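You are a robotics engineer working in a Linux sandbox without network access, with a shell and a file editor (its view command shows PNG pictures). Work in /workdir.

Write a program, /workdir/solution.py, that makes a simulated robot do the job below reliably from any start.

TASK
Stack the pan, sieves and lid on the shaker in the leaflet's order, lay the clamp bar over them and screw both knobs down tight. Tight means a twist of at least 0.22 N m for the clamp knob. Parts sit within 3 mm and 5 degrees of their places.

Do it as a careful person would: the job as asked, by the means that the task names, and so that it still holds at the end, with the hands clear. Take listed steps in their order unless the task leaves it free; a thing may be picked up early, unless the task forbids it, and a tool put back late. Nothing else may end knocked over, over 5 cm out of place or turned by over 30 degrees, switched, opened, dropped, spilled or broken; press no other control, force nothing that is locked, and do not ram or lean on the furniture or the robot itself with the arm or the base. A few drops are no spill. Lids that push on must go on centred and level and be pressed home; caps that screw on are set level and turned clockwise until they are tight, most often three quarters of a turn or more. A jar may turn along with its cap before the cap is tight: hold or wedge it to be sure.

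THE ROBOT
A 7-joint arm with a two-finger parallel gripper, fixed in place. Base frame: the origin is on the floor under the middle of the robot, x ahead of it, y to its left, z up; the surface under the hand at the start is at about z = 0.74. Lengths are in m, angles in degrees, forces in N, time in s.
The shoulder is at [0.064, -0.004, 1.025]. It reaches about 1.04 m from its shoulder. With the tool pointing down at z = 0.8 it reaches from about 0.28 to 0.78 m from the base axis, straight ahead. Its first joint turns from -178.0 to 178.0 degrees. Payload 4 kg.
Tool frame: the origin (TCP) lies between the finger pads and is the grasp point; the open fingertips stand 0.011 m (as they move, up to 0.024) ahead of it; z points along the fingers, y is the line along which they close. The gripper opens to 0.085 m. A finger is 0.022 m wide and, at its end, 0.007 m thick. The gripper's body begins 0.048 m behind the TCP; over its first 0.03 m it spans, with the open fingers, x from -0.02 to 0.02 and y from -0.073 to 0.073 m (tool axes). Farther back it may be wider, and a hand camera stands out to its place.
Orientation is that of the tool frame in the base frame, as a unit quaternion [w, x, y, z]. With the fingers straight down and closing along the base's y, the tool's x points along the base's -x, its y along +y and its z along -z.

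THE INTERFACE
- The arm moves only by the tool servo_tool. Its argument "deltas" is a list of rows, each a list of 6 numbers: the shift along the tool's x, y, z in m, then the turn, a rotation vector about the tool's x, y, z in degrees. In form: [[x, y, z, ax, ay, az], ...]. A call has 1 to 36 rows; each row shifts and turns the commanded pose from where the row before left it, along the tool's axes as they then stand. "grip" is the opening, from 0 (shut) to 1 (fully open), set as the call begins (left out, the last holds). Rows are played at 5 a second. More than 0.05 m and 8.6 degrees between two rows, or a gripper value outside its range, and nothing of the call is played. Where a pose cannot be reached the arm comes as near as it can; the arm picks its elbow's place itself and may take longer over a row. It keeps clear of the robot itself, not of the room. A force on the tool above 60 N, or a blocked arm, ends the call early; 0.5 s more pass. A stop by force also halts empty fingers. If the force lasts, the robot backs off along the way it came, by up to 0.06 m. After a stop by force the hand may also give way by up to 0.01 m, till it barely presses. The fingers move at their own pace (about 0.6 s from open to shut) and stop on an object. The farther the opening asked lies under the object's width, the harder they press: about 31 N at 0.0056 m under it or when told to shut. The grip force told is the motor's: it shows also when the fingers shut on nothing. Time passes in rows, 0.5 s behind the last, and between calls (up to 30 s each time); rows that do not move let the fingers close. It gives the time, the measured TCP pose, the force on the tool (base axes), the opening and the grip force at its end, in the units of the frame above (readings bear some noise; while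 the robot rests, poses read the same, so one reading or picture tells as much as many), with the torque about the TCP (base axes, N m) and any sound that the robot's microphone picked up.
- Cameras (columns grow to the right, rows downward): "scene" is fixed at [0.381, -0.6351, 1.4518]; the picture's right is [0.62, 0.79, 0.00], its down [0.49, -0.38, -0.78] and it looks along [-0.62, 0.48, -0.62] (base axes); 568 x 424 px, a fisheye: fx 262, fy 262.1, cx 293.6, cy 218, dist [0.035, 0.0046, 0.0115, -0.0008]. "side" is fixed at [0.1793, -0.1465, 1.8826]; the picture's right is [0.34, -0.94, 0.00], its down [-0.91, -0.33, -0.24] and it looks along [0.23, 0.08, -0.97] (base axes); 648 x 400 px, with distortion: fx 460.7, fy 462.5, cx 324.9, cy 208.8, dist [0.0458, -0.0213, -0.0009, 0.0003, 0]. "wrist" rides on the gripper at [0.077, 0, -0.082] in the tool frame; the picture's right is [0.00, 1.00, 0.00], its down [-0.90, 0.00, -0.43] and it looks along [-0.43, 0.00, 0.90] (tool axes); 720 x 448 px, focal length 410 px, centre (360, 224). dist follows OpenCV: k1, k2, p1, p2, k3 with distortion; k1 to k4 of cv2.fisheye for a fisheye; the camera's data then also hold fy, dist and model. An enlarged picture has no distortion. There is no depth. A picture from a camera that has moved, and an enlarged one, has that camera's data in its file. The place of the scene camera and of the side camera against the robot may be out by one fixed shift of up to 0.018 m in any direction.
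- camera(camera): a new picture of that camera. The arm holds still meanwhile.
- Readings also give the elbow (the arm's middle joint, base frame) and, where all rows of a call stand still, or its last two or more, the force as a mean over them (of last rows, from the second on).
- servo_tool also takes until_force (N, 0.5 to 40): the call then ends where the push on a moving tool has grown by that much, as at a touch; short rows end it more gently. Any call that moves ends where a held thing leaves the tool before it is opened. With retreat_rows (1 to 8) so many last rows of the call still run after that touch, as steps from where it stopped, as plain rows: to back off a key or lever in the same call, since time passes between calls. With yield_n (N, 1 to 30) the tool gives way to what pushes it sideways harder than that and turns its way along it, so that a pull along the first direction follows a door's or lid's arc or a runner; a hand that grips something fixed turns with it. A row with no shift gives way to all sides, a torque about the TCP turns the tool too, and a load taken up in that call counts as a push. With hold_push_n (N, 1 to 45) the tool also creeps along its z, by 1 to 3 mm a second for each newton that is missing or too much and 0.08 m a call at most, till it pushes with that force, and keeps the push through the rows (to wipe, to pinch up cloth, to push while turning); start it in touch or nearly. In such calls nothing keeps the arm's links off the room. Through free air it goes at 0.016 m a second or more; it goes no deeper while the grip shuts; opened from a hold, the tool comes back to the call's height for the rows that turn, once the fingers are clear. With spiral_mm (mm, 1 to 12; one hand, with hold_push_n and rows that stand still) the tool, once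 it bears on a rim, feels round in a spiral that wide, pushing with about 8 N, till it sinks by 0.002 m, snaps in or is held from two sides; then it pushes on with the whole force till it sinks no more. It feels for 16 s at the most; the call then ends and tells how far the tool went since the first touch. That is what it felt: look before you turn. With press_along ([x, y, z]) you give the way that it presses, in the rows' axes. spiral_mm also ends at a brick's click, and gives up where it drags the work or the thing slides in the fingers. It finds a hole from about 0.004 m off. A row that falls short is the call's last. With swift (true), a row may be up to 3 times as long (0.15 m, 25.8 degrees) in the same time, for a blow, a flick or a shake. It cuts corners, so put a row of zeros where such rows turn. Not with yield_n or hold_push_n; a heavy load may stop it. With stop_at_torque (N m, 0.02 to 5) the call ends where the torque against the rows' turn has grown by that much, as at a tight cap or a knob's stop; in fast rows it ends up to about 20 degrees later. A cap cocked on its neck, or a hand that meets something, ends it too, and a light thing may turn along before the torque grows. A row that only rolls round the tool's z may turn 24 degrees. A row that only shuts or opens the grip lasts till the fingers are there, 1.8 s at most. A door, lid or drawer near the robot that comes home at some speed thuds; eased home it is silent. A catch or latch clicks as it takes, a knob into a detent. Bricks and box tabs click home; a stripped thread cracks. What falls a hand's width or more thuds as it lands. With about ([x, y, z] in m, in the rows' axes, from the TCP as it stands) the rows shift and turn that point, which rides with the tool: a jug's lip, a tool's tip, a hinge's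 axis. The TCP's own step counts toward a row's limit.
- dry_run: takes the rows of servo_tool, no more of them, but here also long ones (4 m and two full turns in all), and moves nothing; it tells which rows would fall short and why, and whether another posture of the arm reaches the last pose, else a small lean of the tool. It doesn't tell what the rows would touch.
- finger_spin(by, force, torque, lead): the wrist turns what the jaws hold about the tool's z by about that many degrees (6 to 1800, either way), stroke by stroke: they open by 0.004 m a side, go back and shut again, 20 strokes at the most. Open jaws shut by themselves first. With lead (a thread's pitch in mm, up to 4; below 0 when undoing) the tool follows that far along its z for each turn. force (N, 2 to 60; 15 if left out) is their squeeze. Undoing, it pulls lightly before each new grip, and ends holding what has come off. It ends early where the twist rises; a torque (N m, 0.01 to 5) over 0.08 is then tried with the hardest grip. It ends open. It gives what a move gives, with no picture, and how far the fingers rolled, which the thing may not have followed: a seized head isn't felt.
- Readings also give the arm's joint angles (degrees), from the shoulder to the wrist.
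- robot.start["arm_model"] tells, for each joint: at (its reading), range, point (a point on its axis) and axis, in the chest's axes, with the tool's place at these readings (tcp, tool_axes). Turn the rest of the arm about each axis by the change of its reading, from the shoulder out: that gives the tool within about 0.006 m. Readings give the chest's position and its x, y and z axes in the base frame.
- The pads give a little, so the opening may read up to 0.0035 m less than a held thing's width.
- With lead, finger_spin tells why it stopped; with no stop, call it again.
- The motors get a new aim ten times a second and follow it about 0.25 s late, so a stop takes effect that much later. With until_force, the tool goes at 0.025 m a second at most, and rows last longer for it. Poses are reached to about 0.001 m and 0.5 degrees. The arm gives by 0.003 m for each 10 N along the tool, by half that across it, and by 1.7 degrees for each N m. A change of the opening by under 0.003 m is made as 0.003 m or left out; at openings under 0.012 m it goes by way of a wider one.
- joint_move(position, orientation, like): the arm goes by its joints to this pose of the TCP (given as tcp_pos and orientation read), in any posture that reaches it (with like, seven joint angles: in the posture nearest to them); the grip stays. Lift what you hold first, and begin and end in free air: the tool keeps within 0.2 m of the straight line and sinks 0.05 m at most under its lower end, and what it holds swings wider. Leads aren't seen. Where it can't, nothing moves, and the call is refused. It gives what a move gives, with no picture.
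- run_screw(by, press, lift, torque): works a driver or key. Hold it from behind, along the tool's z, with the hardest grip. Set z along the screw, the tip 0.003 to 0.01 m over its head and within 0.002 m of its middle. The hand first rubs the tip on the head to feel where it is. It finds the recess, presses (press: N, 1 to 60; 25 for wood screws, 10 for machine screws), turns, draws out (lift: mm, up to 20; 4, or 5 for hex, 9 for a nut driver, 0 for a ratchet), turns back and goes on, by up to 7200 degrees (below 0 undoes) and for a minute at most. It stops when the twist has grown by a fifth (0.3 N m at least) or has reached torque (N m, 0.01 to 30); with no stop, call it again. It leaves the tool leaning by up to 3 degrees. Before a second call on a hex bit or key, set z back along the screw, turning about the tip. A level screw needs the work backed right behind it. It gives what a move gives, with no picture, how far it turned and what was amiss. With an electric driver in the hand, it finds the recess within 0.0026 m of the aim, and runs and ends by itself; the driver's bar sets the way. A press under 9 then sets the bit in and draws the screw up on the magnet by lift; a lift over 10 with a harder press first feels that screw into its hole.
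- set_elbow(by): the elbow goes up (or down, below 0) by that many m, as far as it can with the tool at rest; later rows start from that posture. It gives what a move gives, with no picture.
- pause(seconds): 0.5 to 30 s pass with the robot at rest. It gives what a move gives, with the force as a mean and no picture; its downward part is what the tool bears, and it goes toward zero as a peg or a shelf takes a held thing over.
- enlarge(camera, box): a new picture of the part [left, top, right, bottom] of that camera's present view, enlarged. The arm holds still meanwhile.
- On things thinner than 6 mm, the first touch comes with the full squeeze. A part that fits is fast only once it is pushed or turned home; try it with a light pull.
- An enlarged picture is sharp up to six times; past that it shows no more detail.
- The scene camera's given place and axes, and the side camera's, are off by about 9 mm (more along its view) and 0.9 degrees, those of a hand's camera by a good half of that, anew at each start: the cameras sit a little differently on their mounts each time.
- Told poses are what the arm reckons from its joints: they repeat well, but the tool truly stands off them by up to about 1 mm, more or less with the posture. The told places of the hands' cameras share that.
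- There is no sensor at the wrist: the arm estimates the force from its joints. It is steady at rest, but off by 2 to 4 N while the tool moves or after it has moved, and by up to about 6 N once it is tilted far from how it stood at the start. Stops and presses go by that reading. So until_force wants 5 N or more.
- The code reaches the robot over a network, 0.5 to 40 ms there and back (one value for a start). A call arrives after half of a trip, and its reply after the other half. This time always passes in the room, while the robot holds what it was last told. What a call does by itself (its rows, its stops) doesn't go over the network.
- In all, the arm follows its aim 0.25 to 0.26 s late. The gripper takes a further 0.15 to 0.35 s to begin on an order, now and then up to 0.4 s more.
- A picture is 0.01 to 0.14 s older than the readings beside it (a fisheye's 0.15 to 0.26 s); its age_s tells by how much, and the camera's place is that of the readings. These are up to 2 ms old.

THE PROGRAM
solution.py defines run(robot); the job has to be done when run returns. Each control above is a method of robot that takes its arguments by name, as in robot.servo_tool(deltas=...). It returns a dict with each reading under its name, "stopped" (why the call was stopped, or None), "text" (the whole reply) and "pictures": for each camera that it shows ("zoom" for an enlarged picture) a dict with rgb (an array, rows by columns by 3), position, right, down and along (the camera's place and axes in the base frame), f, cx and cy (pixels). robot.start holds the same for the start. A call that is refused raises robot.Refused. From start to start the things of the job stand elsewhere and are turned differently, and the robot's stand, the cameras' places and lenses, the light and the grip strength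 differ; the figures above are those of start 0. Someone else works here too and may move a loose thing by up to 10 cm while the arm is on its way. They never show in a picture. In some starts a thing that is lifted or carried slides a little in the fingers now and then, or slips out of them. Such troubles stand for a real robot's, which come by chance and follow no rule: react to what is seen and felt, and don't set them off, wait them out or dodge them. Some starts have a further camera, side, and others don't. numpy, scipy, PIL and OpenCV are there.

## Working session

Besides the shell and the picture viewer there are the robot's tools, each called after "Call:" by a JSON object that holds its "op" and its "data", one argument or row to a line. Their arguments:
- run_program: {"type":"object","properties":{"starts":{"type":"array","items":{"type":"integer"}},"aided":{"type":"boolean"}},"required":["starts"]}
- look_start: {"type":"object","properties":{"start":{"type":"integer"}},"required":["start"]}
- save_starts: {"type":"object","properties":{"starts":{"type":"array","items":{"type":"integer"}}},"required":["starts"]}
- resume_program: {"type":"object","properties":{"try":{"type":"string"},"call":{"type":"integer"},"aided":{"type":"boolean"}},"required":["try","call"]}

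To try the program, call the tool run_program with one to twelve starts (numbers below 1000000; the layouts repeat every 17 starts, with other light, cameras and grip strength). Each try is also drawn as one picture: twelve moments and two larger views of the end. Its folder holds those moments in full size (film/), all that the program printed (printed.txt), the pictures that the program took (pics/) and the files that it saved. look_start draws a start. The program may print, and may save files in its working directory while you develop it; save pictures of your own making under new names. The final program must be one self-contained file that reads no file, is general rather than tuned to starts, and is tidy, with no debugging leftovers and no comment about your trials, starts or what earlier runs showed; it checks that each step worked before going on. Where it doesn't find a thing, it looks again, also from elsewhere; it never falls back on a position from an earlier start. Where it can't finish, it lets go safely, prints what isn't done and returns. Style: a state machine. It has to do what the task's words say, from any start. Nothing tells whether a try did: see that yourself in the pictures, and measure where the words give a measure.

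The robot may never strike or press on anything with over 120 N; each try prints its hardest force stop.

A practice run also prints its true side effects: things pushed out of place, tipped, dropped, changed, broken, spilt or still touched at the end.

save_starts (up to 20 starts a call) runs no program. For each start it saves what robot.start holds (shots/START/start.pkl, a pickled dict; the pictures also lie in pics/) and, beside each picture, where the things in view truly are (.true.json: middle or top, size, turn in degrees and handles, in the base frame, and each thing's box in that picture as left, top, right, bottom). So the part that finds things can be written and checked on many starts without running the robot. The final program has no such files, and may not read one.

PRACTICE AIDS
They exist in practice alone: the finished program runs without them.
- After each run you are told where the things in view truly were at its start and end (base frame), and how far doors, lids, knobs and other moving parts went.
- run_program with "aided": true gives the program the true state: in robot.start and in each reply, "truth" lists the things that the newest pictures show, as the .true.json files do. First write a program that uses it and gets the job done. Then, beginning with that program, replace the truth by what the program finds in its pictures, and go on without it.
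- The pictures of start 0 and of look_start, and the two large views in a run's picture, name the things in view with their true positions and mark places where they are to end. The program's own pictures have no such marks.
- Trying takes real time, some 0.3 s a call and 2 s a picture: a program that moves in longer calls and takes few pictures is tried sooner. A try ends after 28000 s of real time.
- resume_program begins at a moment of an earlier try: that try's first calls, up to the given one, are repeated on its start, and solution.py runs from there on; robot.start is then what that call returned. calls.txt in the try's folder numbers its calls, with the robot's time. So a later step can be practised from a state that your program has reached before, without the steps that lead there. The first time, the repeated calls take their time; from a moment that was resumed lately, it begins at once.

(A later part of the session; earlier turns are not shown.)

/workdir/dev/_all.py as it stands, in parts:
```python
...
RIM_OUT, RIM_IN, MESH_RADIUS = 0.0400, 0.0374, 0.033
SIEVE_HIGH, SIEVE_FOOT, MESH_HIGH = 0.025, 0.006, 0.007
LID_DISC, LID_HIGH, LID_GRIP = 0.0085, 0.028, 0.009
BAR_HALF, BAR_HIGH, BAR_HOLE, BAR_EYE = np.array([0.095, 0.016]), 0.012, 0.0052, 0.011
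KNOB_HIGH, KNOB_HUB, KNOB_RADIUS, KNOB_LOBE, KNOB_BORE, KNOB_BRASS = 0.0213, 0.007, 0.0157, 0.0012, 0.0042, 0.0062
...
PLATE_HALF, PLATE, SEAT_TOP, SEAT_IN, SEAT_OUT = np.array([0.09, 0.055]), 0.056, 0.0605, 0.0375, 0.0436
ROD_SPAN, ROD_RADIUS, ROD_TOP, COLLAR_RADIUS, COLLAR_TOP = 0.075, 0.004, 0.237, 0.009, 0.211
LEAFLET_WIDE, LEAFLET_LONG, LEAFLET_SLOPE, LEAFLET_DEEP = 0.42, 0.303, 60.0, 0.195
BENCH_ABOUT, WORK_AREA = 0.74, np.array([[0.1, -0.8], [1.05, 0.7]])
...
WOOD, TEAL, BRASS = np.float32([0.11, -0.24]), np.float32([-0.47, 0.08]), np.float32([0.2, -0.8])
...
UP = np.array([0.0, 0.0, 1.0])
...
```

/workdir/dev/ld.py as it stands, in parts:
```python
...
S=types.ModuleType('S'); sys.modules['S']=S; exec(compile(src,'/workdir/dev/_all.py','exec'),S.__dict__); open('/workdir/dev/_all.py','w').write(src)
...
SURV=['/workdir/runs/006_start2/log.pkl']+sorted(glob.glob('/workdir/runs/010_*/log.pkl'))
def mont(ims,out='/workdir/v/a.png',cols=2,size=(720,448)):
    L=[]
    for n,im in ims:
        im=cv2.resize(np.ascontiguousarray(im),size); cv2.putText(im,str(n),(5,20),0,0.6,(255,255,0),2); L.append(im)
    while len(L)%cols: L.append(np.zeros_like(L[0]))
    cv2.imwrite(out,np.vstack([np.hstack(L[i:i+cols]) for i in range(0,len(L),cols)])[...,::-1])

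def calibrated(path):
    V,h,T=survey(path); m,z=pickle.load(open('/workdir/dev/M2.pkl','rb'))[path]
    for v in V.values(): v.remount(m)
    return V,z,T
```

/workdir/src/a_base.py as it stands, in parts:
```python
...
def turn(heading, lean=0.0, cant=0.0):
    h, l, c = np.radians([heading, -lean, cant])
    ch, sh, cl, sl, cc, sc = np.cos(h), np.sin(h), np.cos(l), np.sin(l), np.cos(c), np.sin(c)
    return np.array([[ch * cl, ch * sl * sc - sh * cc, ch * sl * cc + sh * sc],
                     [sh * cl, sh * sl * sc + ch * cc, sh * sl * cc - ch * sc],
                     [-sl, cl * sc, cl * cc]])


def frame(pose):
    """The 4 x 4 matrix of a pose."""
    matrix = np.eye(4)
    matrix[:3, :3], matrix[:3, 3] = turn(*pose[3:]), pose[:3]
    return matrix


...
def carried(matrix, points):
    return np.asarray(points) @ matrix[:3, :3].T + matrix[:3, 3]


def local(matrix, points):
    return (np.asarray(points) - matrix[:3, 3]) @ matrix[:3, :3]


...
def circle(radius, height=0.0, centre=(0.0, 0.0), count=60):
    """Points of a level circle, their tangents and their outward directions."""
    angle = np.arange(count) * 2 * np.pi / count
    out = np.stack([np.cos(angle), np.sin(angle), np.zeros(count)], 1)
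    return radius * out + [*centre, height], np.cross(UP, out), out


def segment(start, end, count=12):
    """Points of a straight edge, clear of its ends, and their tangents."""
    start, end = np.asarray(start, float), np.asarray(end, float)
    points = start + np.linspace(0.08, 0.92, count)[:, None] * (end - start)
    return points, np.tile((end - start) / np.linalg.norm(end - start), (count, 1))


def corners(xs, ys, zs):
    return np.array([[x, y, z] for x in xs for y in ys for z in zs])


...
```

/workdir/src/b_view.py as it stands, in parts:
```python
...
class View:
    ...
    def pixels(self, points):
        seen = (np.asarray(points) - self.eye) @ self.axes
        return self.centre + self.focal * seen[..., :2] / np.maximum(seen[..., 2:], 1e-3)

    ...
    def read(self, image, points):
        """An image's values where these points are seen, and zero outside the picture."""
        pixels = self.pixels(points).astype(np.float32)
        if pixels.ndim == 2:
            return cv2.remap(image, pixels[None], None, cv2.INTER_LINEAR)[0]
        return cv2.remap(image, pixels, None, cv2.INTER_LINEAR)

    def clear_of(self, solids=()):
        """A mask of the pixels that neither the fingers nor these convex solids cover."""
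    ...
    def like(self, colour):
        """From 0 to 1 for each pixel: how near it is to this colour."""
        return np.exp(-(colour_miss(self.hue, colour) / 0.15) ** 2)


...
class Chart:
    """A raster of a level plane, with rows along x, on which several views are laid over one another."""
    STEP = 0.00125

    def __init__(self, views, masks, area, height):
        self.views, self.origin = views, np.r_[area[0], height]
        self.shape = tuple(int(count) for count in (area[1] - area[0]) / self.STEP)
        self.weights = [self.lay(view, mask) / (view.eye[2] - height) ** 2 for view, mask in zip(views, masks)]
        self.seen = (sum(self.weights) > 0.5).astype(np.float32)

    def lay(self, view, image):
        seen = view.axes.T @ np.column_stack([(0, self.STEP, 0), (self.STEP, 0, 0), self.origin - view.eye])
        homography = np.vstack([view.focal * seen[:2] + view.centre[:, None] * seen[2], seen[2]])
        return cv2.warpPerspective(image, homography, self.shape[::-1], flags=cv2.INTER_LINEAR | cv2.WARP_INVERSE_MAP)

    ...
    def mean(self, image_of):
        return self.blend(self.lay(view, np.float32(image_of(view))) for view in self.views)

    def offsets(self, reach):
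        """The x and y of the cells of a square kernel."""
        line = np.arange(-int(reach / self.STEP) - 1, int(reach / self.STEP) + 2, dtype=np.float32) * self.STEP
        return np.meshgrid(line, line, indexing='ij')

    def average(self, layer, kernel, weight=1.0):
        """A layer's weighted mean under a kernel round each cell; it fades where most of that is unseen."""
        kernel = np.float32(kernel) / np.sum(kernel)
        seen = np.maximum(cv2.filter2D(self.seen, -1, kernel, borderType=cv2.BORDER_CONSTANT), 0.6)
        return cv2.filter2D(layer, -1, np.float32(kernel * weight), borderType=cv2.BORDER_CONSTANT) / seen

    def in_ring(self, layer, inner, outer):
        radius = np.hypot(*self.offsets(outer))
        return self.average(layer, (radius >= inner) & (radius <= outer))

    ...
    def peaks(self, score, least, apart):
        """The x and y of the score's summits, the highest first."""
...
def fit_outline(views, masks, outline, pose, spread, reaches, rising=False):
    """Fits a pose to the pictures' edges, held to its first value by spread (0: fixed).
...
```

View /workdir/v/a.png

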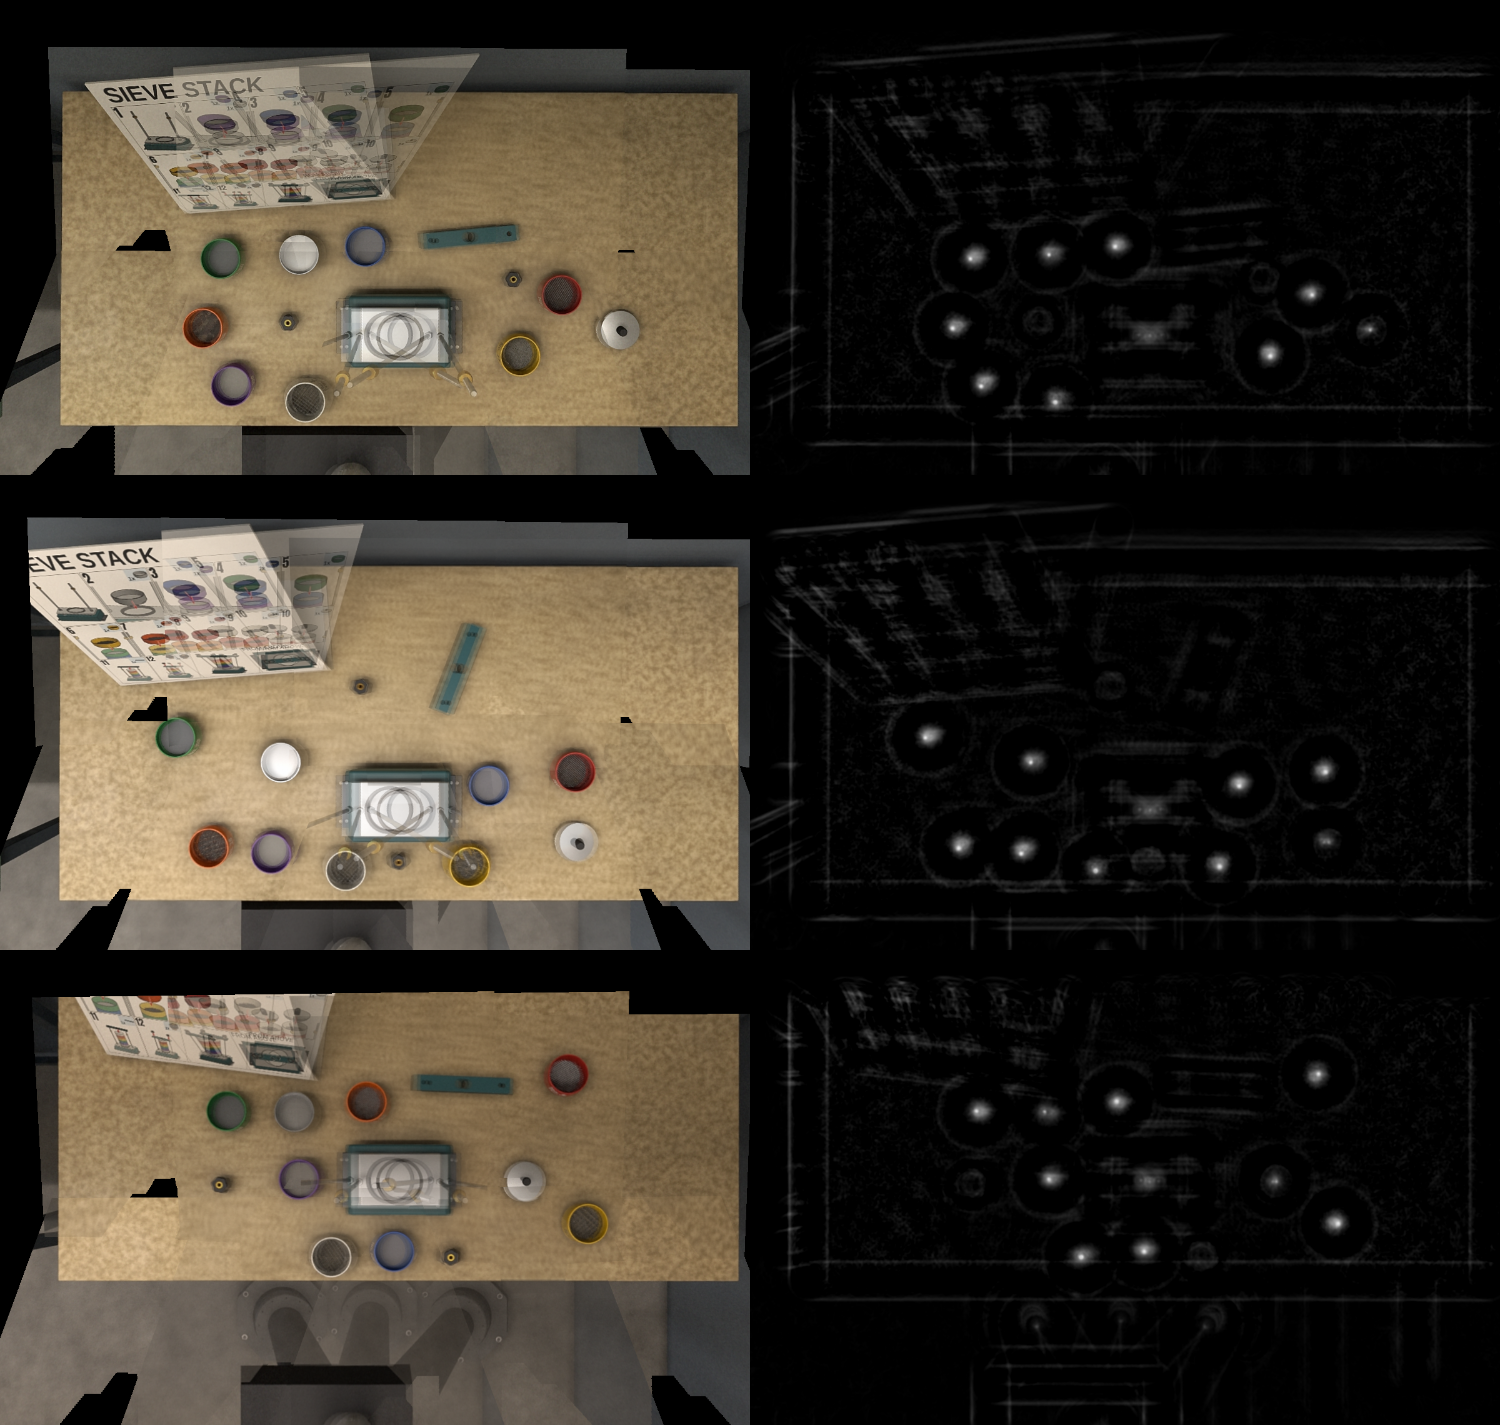

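```bash
cd /workdir && cat > src/c_find.py <<'E'


# ---------------------------------------------------------------- outlines

def joined(*edges):
    return tuple(np.concatenate(column) for column in zip(*edges))


def arc(eye, radius, height, side=0, centre=(0.0, 0.0), count=60):
    """A level circle, or its half that faces the eye (side 1) or faces away (side -1)."""
    points, tangents, out = circle(radius, height, centre, count)
    chosen = side * ((eye - points) * out).sum(1) >= 0
    return points[chosen], tangents[chosen]


def flanks(eye, radius, low, high, centre=(0.0, 0.0), count=8):
    """The two lines in which an upright cylinder is outlined."""
    across = np.cross(UP, np.r_[eye[:2] - centre, 0])
    across *= radius / (np.linalg.norm(across) + 1e-9)
    return joined(*(segment(np.r_[centre, low] + side * across, np.r_[centre, high] + side * across, count)
                    for side in (-1, 1)))


def rectangle(half, height, count=16):
    x, y = half
    ring = [(x, y, height), (-x, y, height), (-x, -y, height), (x, -y, height)]
    return joined(*(segment(ring[i - 1], ring[i], count if i % 2 else max(4, int(count * y / x))) for i in range(4)))


def sieve_outline(eye):
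    mesh, tangents = arc(eye, MESH_RADIUS, MESH_HIGH)
    at_rim = mesh + (eye - mesh) * (SIEVE_HIGH - MESH_HIGH) / (eye[2] - MESH_HIGH)
    shown = np.linalg.norm(at_rim[:, :2], axis=1) < RIM_IN - 0.002
    return joined(arc(eye, RIM_OUT - 0.0002, SIEVE_HIGH - 0.0006, -1, count=90), arc(eye, RIM_IN, SIEVE_HIGH, 1, count=90),
                  arc(eye, RIM_OUT, SIEVE_FOOT, 1), (mesh[shown][::2], tangents[shown][::2]))


def lid_outline(eye):
    return joined(arc(eye, RIM_OUT - 0.0002, LID_DISC, -1, count=80), arc(eye, RIM_OUT, LID_DISC - 0.001, 1),
                  arc(eye, LID_GRIP - 0.0005, LID_HIGH - 0.0005, -1, count=20), arc(eye, LID_GRIP, LID_DISC, 1, count=20),
                  flanks(eye, LID_GRIP, LID_DISC, LID_HIGH, count=4))


def bar_outline(eye):
    holes = [arc(eye, BAR_HOLE, BAR_HIGH, 0, (side * ROD_SPAN, 0), 16) for side in (-1, 1)]
    return joined(rectangle(BAR_HALF, BAR_HIGH, 24), arc(eye, BAR_EYE, BAR_HIGH, count=30), *holes)


def knob_outline(eye):
    _, forward, out = circle(1.0, count=72)
    angle = 6 * np.arctan2(out[:, 1:2], out[:, :1])
    radius = KNOB_RADIUS + KNOB_LOBE * np.cos(angle)
    points, tangents = radius * out, radius * forward - 6 * KNOB_LOBE * np.sin(angle) * out
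    tangents /= np.linalg.norm(tangents, axis=1, keepdims=True)
    near = ((eye - points) * np.cross(tangents, UP)).sum(1) > 0
    points[:, 2] = np.where(near, KNOB_HUB + 0.001, KNOB_HIGH - 0.0017)
    return joined((points, tangents), arc(eye, KNOB_BORE, KNOB_HIGH, count=24), arc(eye, KNOB_BRASS, KNOB_HIGH, count=24))


def shaker_outline(eye):
    rods = [flanks(eye, ROD_RADIUS, PLATE + 0.02, ROD_TOP, (side * ROD_SPAN, 0), 16) for side in (-1, 1)]
    return joined(arc(eye, SEAT_OUT, SEAT_TOP, -1), arc(eye, SEAT_OUT, PLATE, 1), arc(eye, SEAT_IN, SEAT_TOP, 1),
                  arc(eye, SEAT_IN, PLATE, -1), rectangle(PLATE_HALF, PLATE), *rods)


def on_leaflet(across, up):
    """A point of the leaflet's face, by its shares of the width from the left and of the length from the foot."""
    slope = np.radians(LEAFLET_SLOPE)
    return np.stack([up * LEAFLET_LONG * np.cos(slope), (0.5 - across) * LEAFLET_WIDE, up * LEAFLET_LONG * np.sin(slope)], -1)


def leaflet_outline(_eye):
    ring = [on_leaflet(*share) for share in ((0, 0), (1, 0), (1, 1), (0, 1))]
    return joined(*(segment(ring[i - 1], ring[i], 20) for i in range(4)))


def leaflet_solid(pose):
    return carried(frame(pose), np.r_[corners((0, LEAFLET_DEEP), (-LEAFLET_WIDE / 2, LEAFLET_WIDE / 2), (0,)),
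                                      [on_leaflet(0, 1), on_leaflet(1, 1)]])


def shaker_solids(pose, top):
    """The shaker's body, its rods and the stack up to this height above the bench."""
    stack = np.r_[circle(SEAT_OUT, PLATE, count=16)[0], circle(SEAT_OUT, top, count=16)[0]]
    rods = [corners(side * ROD_SPAN + np.array([-0.005, 0.005]), (-0.005, 0.005), (PLATE, ROD_TOP)) for side in (-1, 1)]
    body = np.r_[corners((-0.1, 0.1), (-0.078, 0.078), (0, 0.04)), corners((-0.118, 0.118), (-0.055, 0.055), (0,)),
                 corners((-0.09, 0.09), (-0.055, 0.055), (PLATE,))]
    return [carried(frame(pose), solid) for solid in (body, stack, *rods)]


# ---------------------------------------------------------------- the shaker and the leaflet

def find_shaker(views, bench):
    """The shaker's pose on the bench, with its x axis through the rods; None if it is not seen."""
    masks = [view.clear_of() for view in views]
    chart = Chart(views, masks, WORK_AREA, bench + SEAT_TOP - 0.002)
    light, teal = chart.mean(lambda view: view.light), chart.mean(lambda view: view.like(TEAL))
    dark = np.minimum(chart.in_ring(light, 0.02, 0.033), chart.in_ring(light, 0.047, 0.053)) - chart.in_ring(light, 0.038, 0.043)
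    score = dark.clip(0, 0.5) * chart.in_ring(teal, 0.06, 0.11).clip(0, 0.2) * 10
    for place in chart.peaks(score, 0.15, 0.05):
        collars, _, out = circle(ROD_SPAN, bench + COLLAR_TOP - 0.003, place, 180)
        brass = sum(view.read(cv2.blur(view.like(BRASS) * (1 - view.bench), (11, 11)), collars) for view in views)
        x, y, _ = out[(brass + np.roll(brass, 90)).argmax()]
        pose, share = fit_outline(views, masks, shaker_outline, [*place, bench, np.degrees(np.arctan2(y, x)), 0, 0],
                                  [0.004, 0.004, 0, 3, 0, 0], (6, 3, 2))
        if share > 0.45:
            return pose
    return None


def find_leaflet(views, bench):
    """The pose of the middle of the leaflet's foot, with its x axis to the back; None if it is not seen."""
    masks = [view.clear_of() for view in views]
    chart = Chart(views, masks, WORK_AREA, bench)
    wood = chart.mean(lambda view: view.bench)
    paper = chart.mean(lambda view: (1 - view.bench) * (view.light > -0.45))
    x, y = chart.offsets(LEAFLET_WIDE / 2 + 0.03)
    best = 0.0, None
    for heading in np.arange(-45.0, 45.1, 3.0):
        back, across = np.tensordot(turn(heading)[:2, :2].T, [x, y], 1)
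        within = np.abs(across) < LEAFLET_WIDE / 2
        around = (back > -0.025) & (back < 0) & (np.abs(across) < LEAFLET_WIDE / 2 + 0.03)
        score = chart.average(paper, within & (back > 0) & (back < 0.02)) * chart.average(wood, around)
        if score.max() > best[0]:
            best = score.max(), [*chart.peaks(score, 0.0, 1.0)[0], bench, heading, 0, 0]
    if best[0] < 0.3:
        return None
    pose, share = fit_outline(views, masks, leaflet_outline, best[1], [0.01, 0.02, 0, 3, 0, 0], (14, 7, 3))
    return pose if share > 0.15 else None
E
cd dev; cat > t16.py <<'E'
from ld import *
ims=[];R={}
def draw(v,items):
    im=v.rgb.copy()
    for o,p in items:
        if p is None: continue
        M=S.frame(p)
        for q in v.pixels(S.carried(M,o(S.local(M,v.eye))[0])): cv2.circle(im,tuple(int(a) for a in q.clip(-1e4,1e4).round()),1,(255,0,255),-1)
    return im
for d in SURV:
    V,z,T=calibrated(d); vs=[V[f'v{i}'] for i in range(6)]
    t=time.time()
    sh=S.find_shaker(vs,z); t1=time.time(); lf=S.find_leaflet(vs,z); R[d]=(sh,lf)
    tl=[t for t in T if t['name']=='leaflet']
    print(d.split('/')[3],sh,lf,round(t1-t,1),round(time.time()-t1,1),[(S.local(S.frame(lf),t['centre']),t['yaw']) for t in tl] if lf is not None else '')
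    if len(ims)<4: ims.append((d[-20:],draw(V['v2' if len(ims)%2 else 'v1'],[(S.shaker_outline,sh),(S.leaflet_outline,lf)])))
pickle.dump(R,open('R.pkl','wb'))
mont(ims)
E
python3 t16.py
```

```text
006_start2 [ 0.3889 -0.0998  0.7402 90.0385  0.      0.    ] [0.6367 0.1289 0.7402 4.3141 0.     0.    ] 0.8 8.6 [(array([ 0.0966, -0.0001,  0.1328]), -86.0)]
010_start17 [ 0.39   -0.0995  0.7405 90.0261  0.      0.    ] [0.6441 0.2606 0.7405 4.8437 0.     0.    ] 0.5 7.1 [(array([ 0.0961, -0.0017,  0.1325]), -85.0)]
010_start18 [ 0.4901  0.      0.7396 90.033   0.      0.    ] [ 0.7239  0.5762  0.7396 -6.8321  0.      0.    ] 0.6 7.0 [(array([ 0.0974, -0.19  ,  0.1334]), -94.0)]
010_start20 [ 0.5406 -0.1498  0.7396 90.0913  0.      0.    ] [0.8101 0.1366 0.7396 1.9789 0.     0.    ] 0.6 7.4 [(array([ 0.0889, -0.0026,  0.1334]), -90.0)]
010_start21 [ 0.4901 -0.1008  0.7405 86.3987  0.      0.    ] [0.7452 0.2132 0.7405 5.4322 0.     0.    ] 0.7 7.9 [(array([ 0.0899, -0.0028,  0.1325]), -86.0)]
010_start22 [ 0.5901 -0.0995  0.7393 89.9716  0.      0.    ] [ 0.8283  0.2902  0.7393 -5.6887  0.      0.    ] 0.6 9.1 []
010_start23 [ 0.5392 -0.1491  0.7404 90.018   0.      0.    ] [0.7935 0.138  0.7404 0.0201 0.     0.    ] 0.6 8.3 [(array([ 0.0915, -0.0031,  0.1326]), -92.0)]
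010_start24 [ 0.4403 -0.0999  0.7399 89.9462  0.      0.    ] [ 0.6867  0.1406  0.7399 -1.9875  0.      0.    ] 0.8 8.8 [(array([ 0.0965, -0.0023,  0.1331]), -92.0)]
010_start25 [ 0.54    0.0023  0.7384 90.128   0.      0.    ] [0.7908 0.2461 0.7384 8.724  0.     0.    ] 0.8 7.6 [(array([ 0.0902, -0.0069,  0.1346]), -83.0)]
010_start26 [ 0.4395 -0.1997  0.7398 90.0159  0.      0.    ] [ 0.6266  0.1813  0.7398 -6.1856  0.      0.    ] 0.8 7.7 [(array([ 0.0944, -0.0041,  0.1332]), -96.0)]
010_start27 [ 0.539  -0.0494  0.7393 90.0308  0.      0.    ] [0.7889 0.2656 0.7393 4.4668 0.     0.    ] 0.6 8.2 [(array([ 0.089 , -0.0056,  0.1337]), -87.0)]
010_start29 [ 0.3899 -0.1499  0.7396 90.0246  0.      0.    ] [ 0.6569  0.1125  0.7396 -1.0597  0.      0.    ] 0.6 7.2 [(array([ 0.0942, -0.0037,  0.1334]), -91.0)]
010_start30 [ 0.3893 -0.0008  0.7404 89.9111  0.      0.    ] [ 0.6429  0.597   0.7404 -6.1172  0.      0.    ] 0.6 6.5 [(array([ 0.0959, -0.2   ,  0.1326]), -94.0)]
```

View /workdir/v/a.png

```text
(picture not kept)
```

```bash
cd /workdir && python3 - <<'E'
s=open('src/b_view.py').read()
s=s.replace('''    STEP = 0.00125

    def __init__(self, views, masks, area, height):
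        self.views, self.origin = views, np.r_[area[0], height]
''','''
    def __init__(self, views, masks, area, height, step=0.00125):
        self.views, self.origin, self.step = views, np.r_[area[0], height], step
''').replace('self.STEP','self.step')
open('src/b_view.py','w').write(s)
s=open('src/c_find.py').read()
a=s.index("    for place in chart.peaks(score, 0.15, 0.05)")
s=s[:a]+'''    for place in chart.peaks(score, 0.15, 0.05):
        collars, _, out = circle(ROD_SPAN, bench + COLLAR_TOP - 0.003, place, 180)
        brass = sum(view.read(cv2.blur(view.like(BRASS) * (1 - view.bench), (11, 11)), collars) for view in views)
        x, y, _ = out[(brass + np.roll(brass, 90)).argmax()]
        fits = [fit_outline(views, masks, shaker_outline, [*place, bench, np.degrees(np.arctan2(y, x)) + off, 0, 0],
                            [0.004, 0.004, 0, 3, 0, 0], (6, 3, 2)) for off in (0, -3, 3)]
        pose, share = max(fits, key=lambda fit: fit[1])
        if share > 0.45:
            return pose
    return None


def find_leaflet(views, bench):
    """The pose of the middle of the leaflet's foot, with its x axis to the back; None if it is not seen."""
    masks = [view.clear_of() for view in views]
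    chart = Chart(views, masks, WORK_AREA + [[0, -0.1], [0, 0.1]], bench, 0.003)
    wood = chart.mean(lambda view: view.bench)
    paper = chart.mean(lambda view: (1 - view.bench) * (view.light > -0.45))
    x, y = chart.offsets(LEAFLET_WIDE / 2 + 0.03)
    best = 0.0, None
    for heading in np.arange(-60.0, 60.1, 1.5):
        back, across = np.tensordot(turn(heading)[:2, :2].T, [x, y], 1)
        within, foot, front = np.abs(across) < LEAFLET_WIDE / 2, (back > 0) & (back < 0.012), (back < 0) & (back > -0.015)
        beside = ~within & foot & (np.abs(across) < LEAFLET_WIDE / 2 + 0.03)
        score = (chart.average(paper, within & foot) * chart.average(wood, within & front)
                 * (1 - 0.5 * chart.average(paper, beside)))
        if score.max() > best[0]:
            best = score.max(), np.array([*chart.peaks(score, 0.0, 2.0)[0], bench, heading, 0, 0])
    return best[1] if best[0] > 0.35 else None
'''
open('src/c_find.py','w').write(s)
E
cd dev; cat > t16.py <<'E'
from ld import *
ims=[];R={}
for d in SURV:
    V,z,T=calibrated(d); vs=[V[f'v{i}'] for i in range(6)]
    t=time.time()
    sh=S.find_shaker(vs,z); t1=time.time(); lf=S.find_leaflet(vs,z); R[d]=(sh,lf)
    tl=[t for t in T if t['name']=='leaflet']
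    print(d.split('/')[3],sh[[0,1,3]],lf[[0,1,3]],round(t1-t,1),round(time.time()-t1,1),[(S.local(S.frame(lf),t['centre']),t['yaw']+90) for t in tl] if lf is not None else '')
    a,u=np.meshgrid(np.linspace(0,1,700),np.linspace(1,0,500))
    if len(ims)<4:
        im=V['v1'].read(V['v1'].rgb,S.carried(S.frame(lf),S.on_leaflet(a,u))).copy()
        for k in range(1,10): cv2.line(im,(70*k,0),(70*k,500),(255,0,255),1); cv2.line(im,(0,50*k),(700,50*k),(255,0,255),1)
        ims.append((d[-20:],im))
pickle.dump(R,open('R.pkl','wb'))
mont(ims,size=(700,500))
E
python3 t16.py
```

```text
006_start2 [ 0.3889 -0.0998 90.0385] [0.634 0.135 4.5  ] 1.2 7.3 [(array([ 0.0988, -0.0068,  0.1328]), 4.0)]
010_start17 [ 0.39   -0.0995 89.9598] [0.643 0.264 4.5  ] 1.1 5.5 [(array([ 0.0969, -0.0046,  0.1325]), 5.0)]
010_start18 [ 0.4901  0.     90.033 ] [ 0.703  0.393 -4.5  ] 1.0 6.3 [(array([ 0.096 , -0.0095,  0.1334]), -4.0)]
010_start20 [ 0.5406 -0.1498 90.0913] [0.805 0.141 0.   ] 1.0 6.0 [(array([ 0.094 , -0.004 ,  0.1334]), 0.0)]
010_start21 [ 0.4901 -0.1008 89.9626] [  0.886   0.543 -54.   ] 1.0 4.6 [(array([ 0.2321, -0.2317,  0.1325]), 4.0)]
010_start22 [ 0.5901 -0.0995 89.9716] [ 0.823  0.294 -7.5  ] 0.8 4.2 []
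010_start23 [ 0.5393 -0.149  89.8366] [ 0.787  0.141 -1.5  ] 0.7 4.2 [(array([ 0.0981, -0.0034,  0.1326]), -2.0)]
010_start24 [ 0.4403 -0.0999 90.0372] [ 0.685  0.141 -1.5  ] 0.7 4.0 [(array([ 0.0981, -0.0034,  0.1331]), -2.0)]
010_start25 [ 0.54    0.0023 90.128 ] [  0.919   0.579 -52.5  ] 0.7 3.8 [(array([ 0.2355, -0.2286,  0.1346]), 7.0)]
010_start26 [ 0.4395 -0.1997 90.0159] [ 0.625  0.186 -6.   ] 0.7 4.1 [(array([ 0.0965, -0.009 ,  0.1332]), -6.0)]
010_start27 [ 0.539  -0.0494 90.0308] [  0.934   0.6   -52.5  ] 0.7 4.0 [(array([ 0.2301, -0.2471,  0.1337]), 3.0)]
010_start29 [ 0.39   -0.1499 89.8875] [ 0.655  0.117 -1.5  ] 0.7 4.1 [(array([ 0.0962, -0.0075,  0.1334]), -1.0)]
010_start30 [ 0.3893 -0.0008 89.9433] [ 0.619  0.399 -4.5  ] 0.7 4.1 [(array([ 0.0986, -0.0033,  0.1326]), -4.0)]
```

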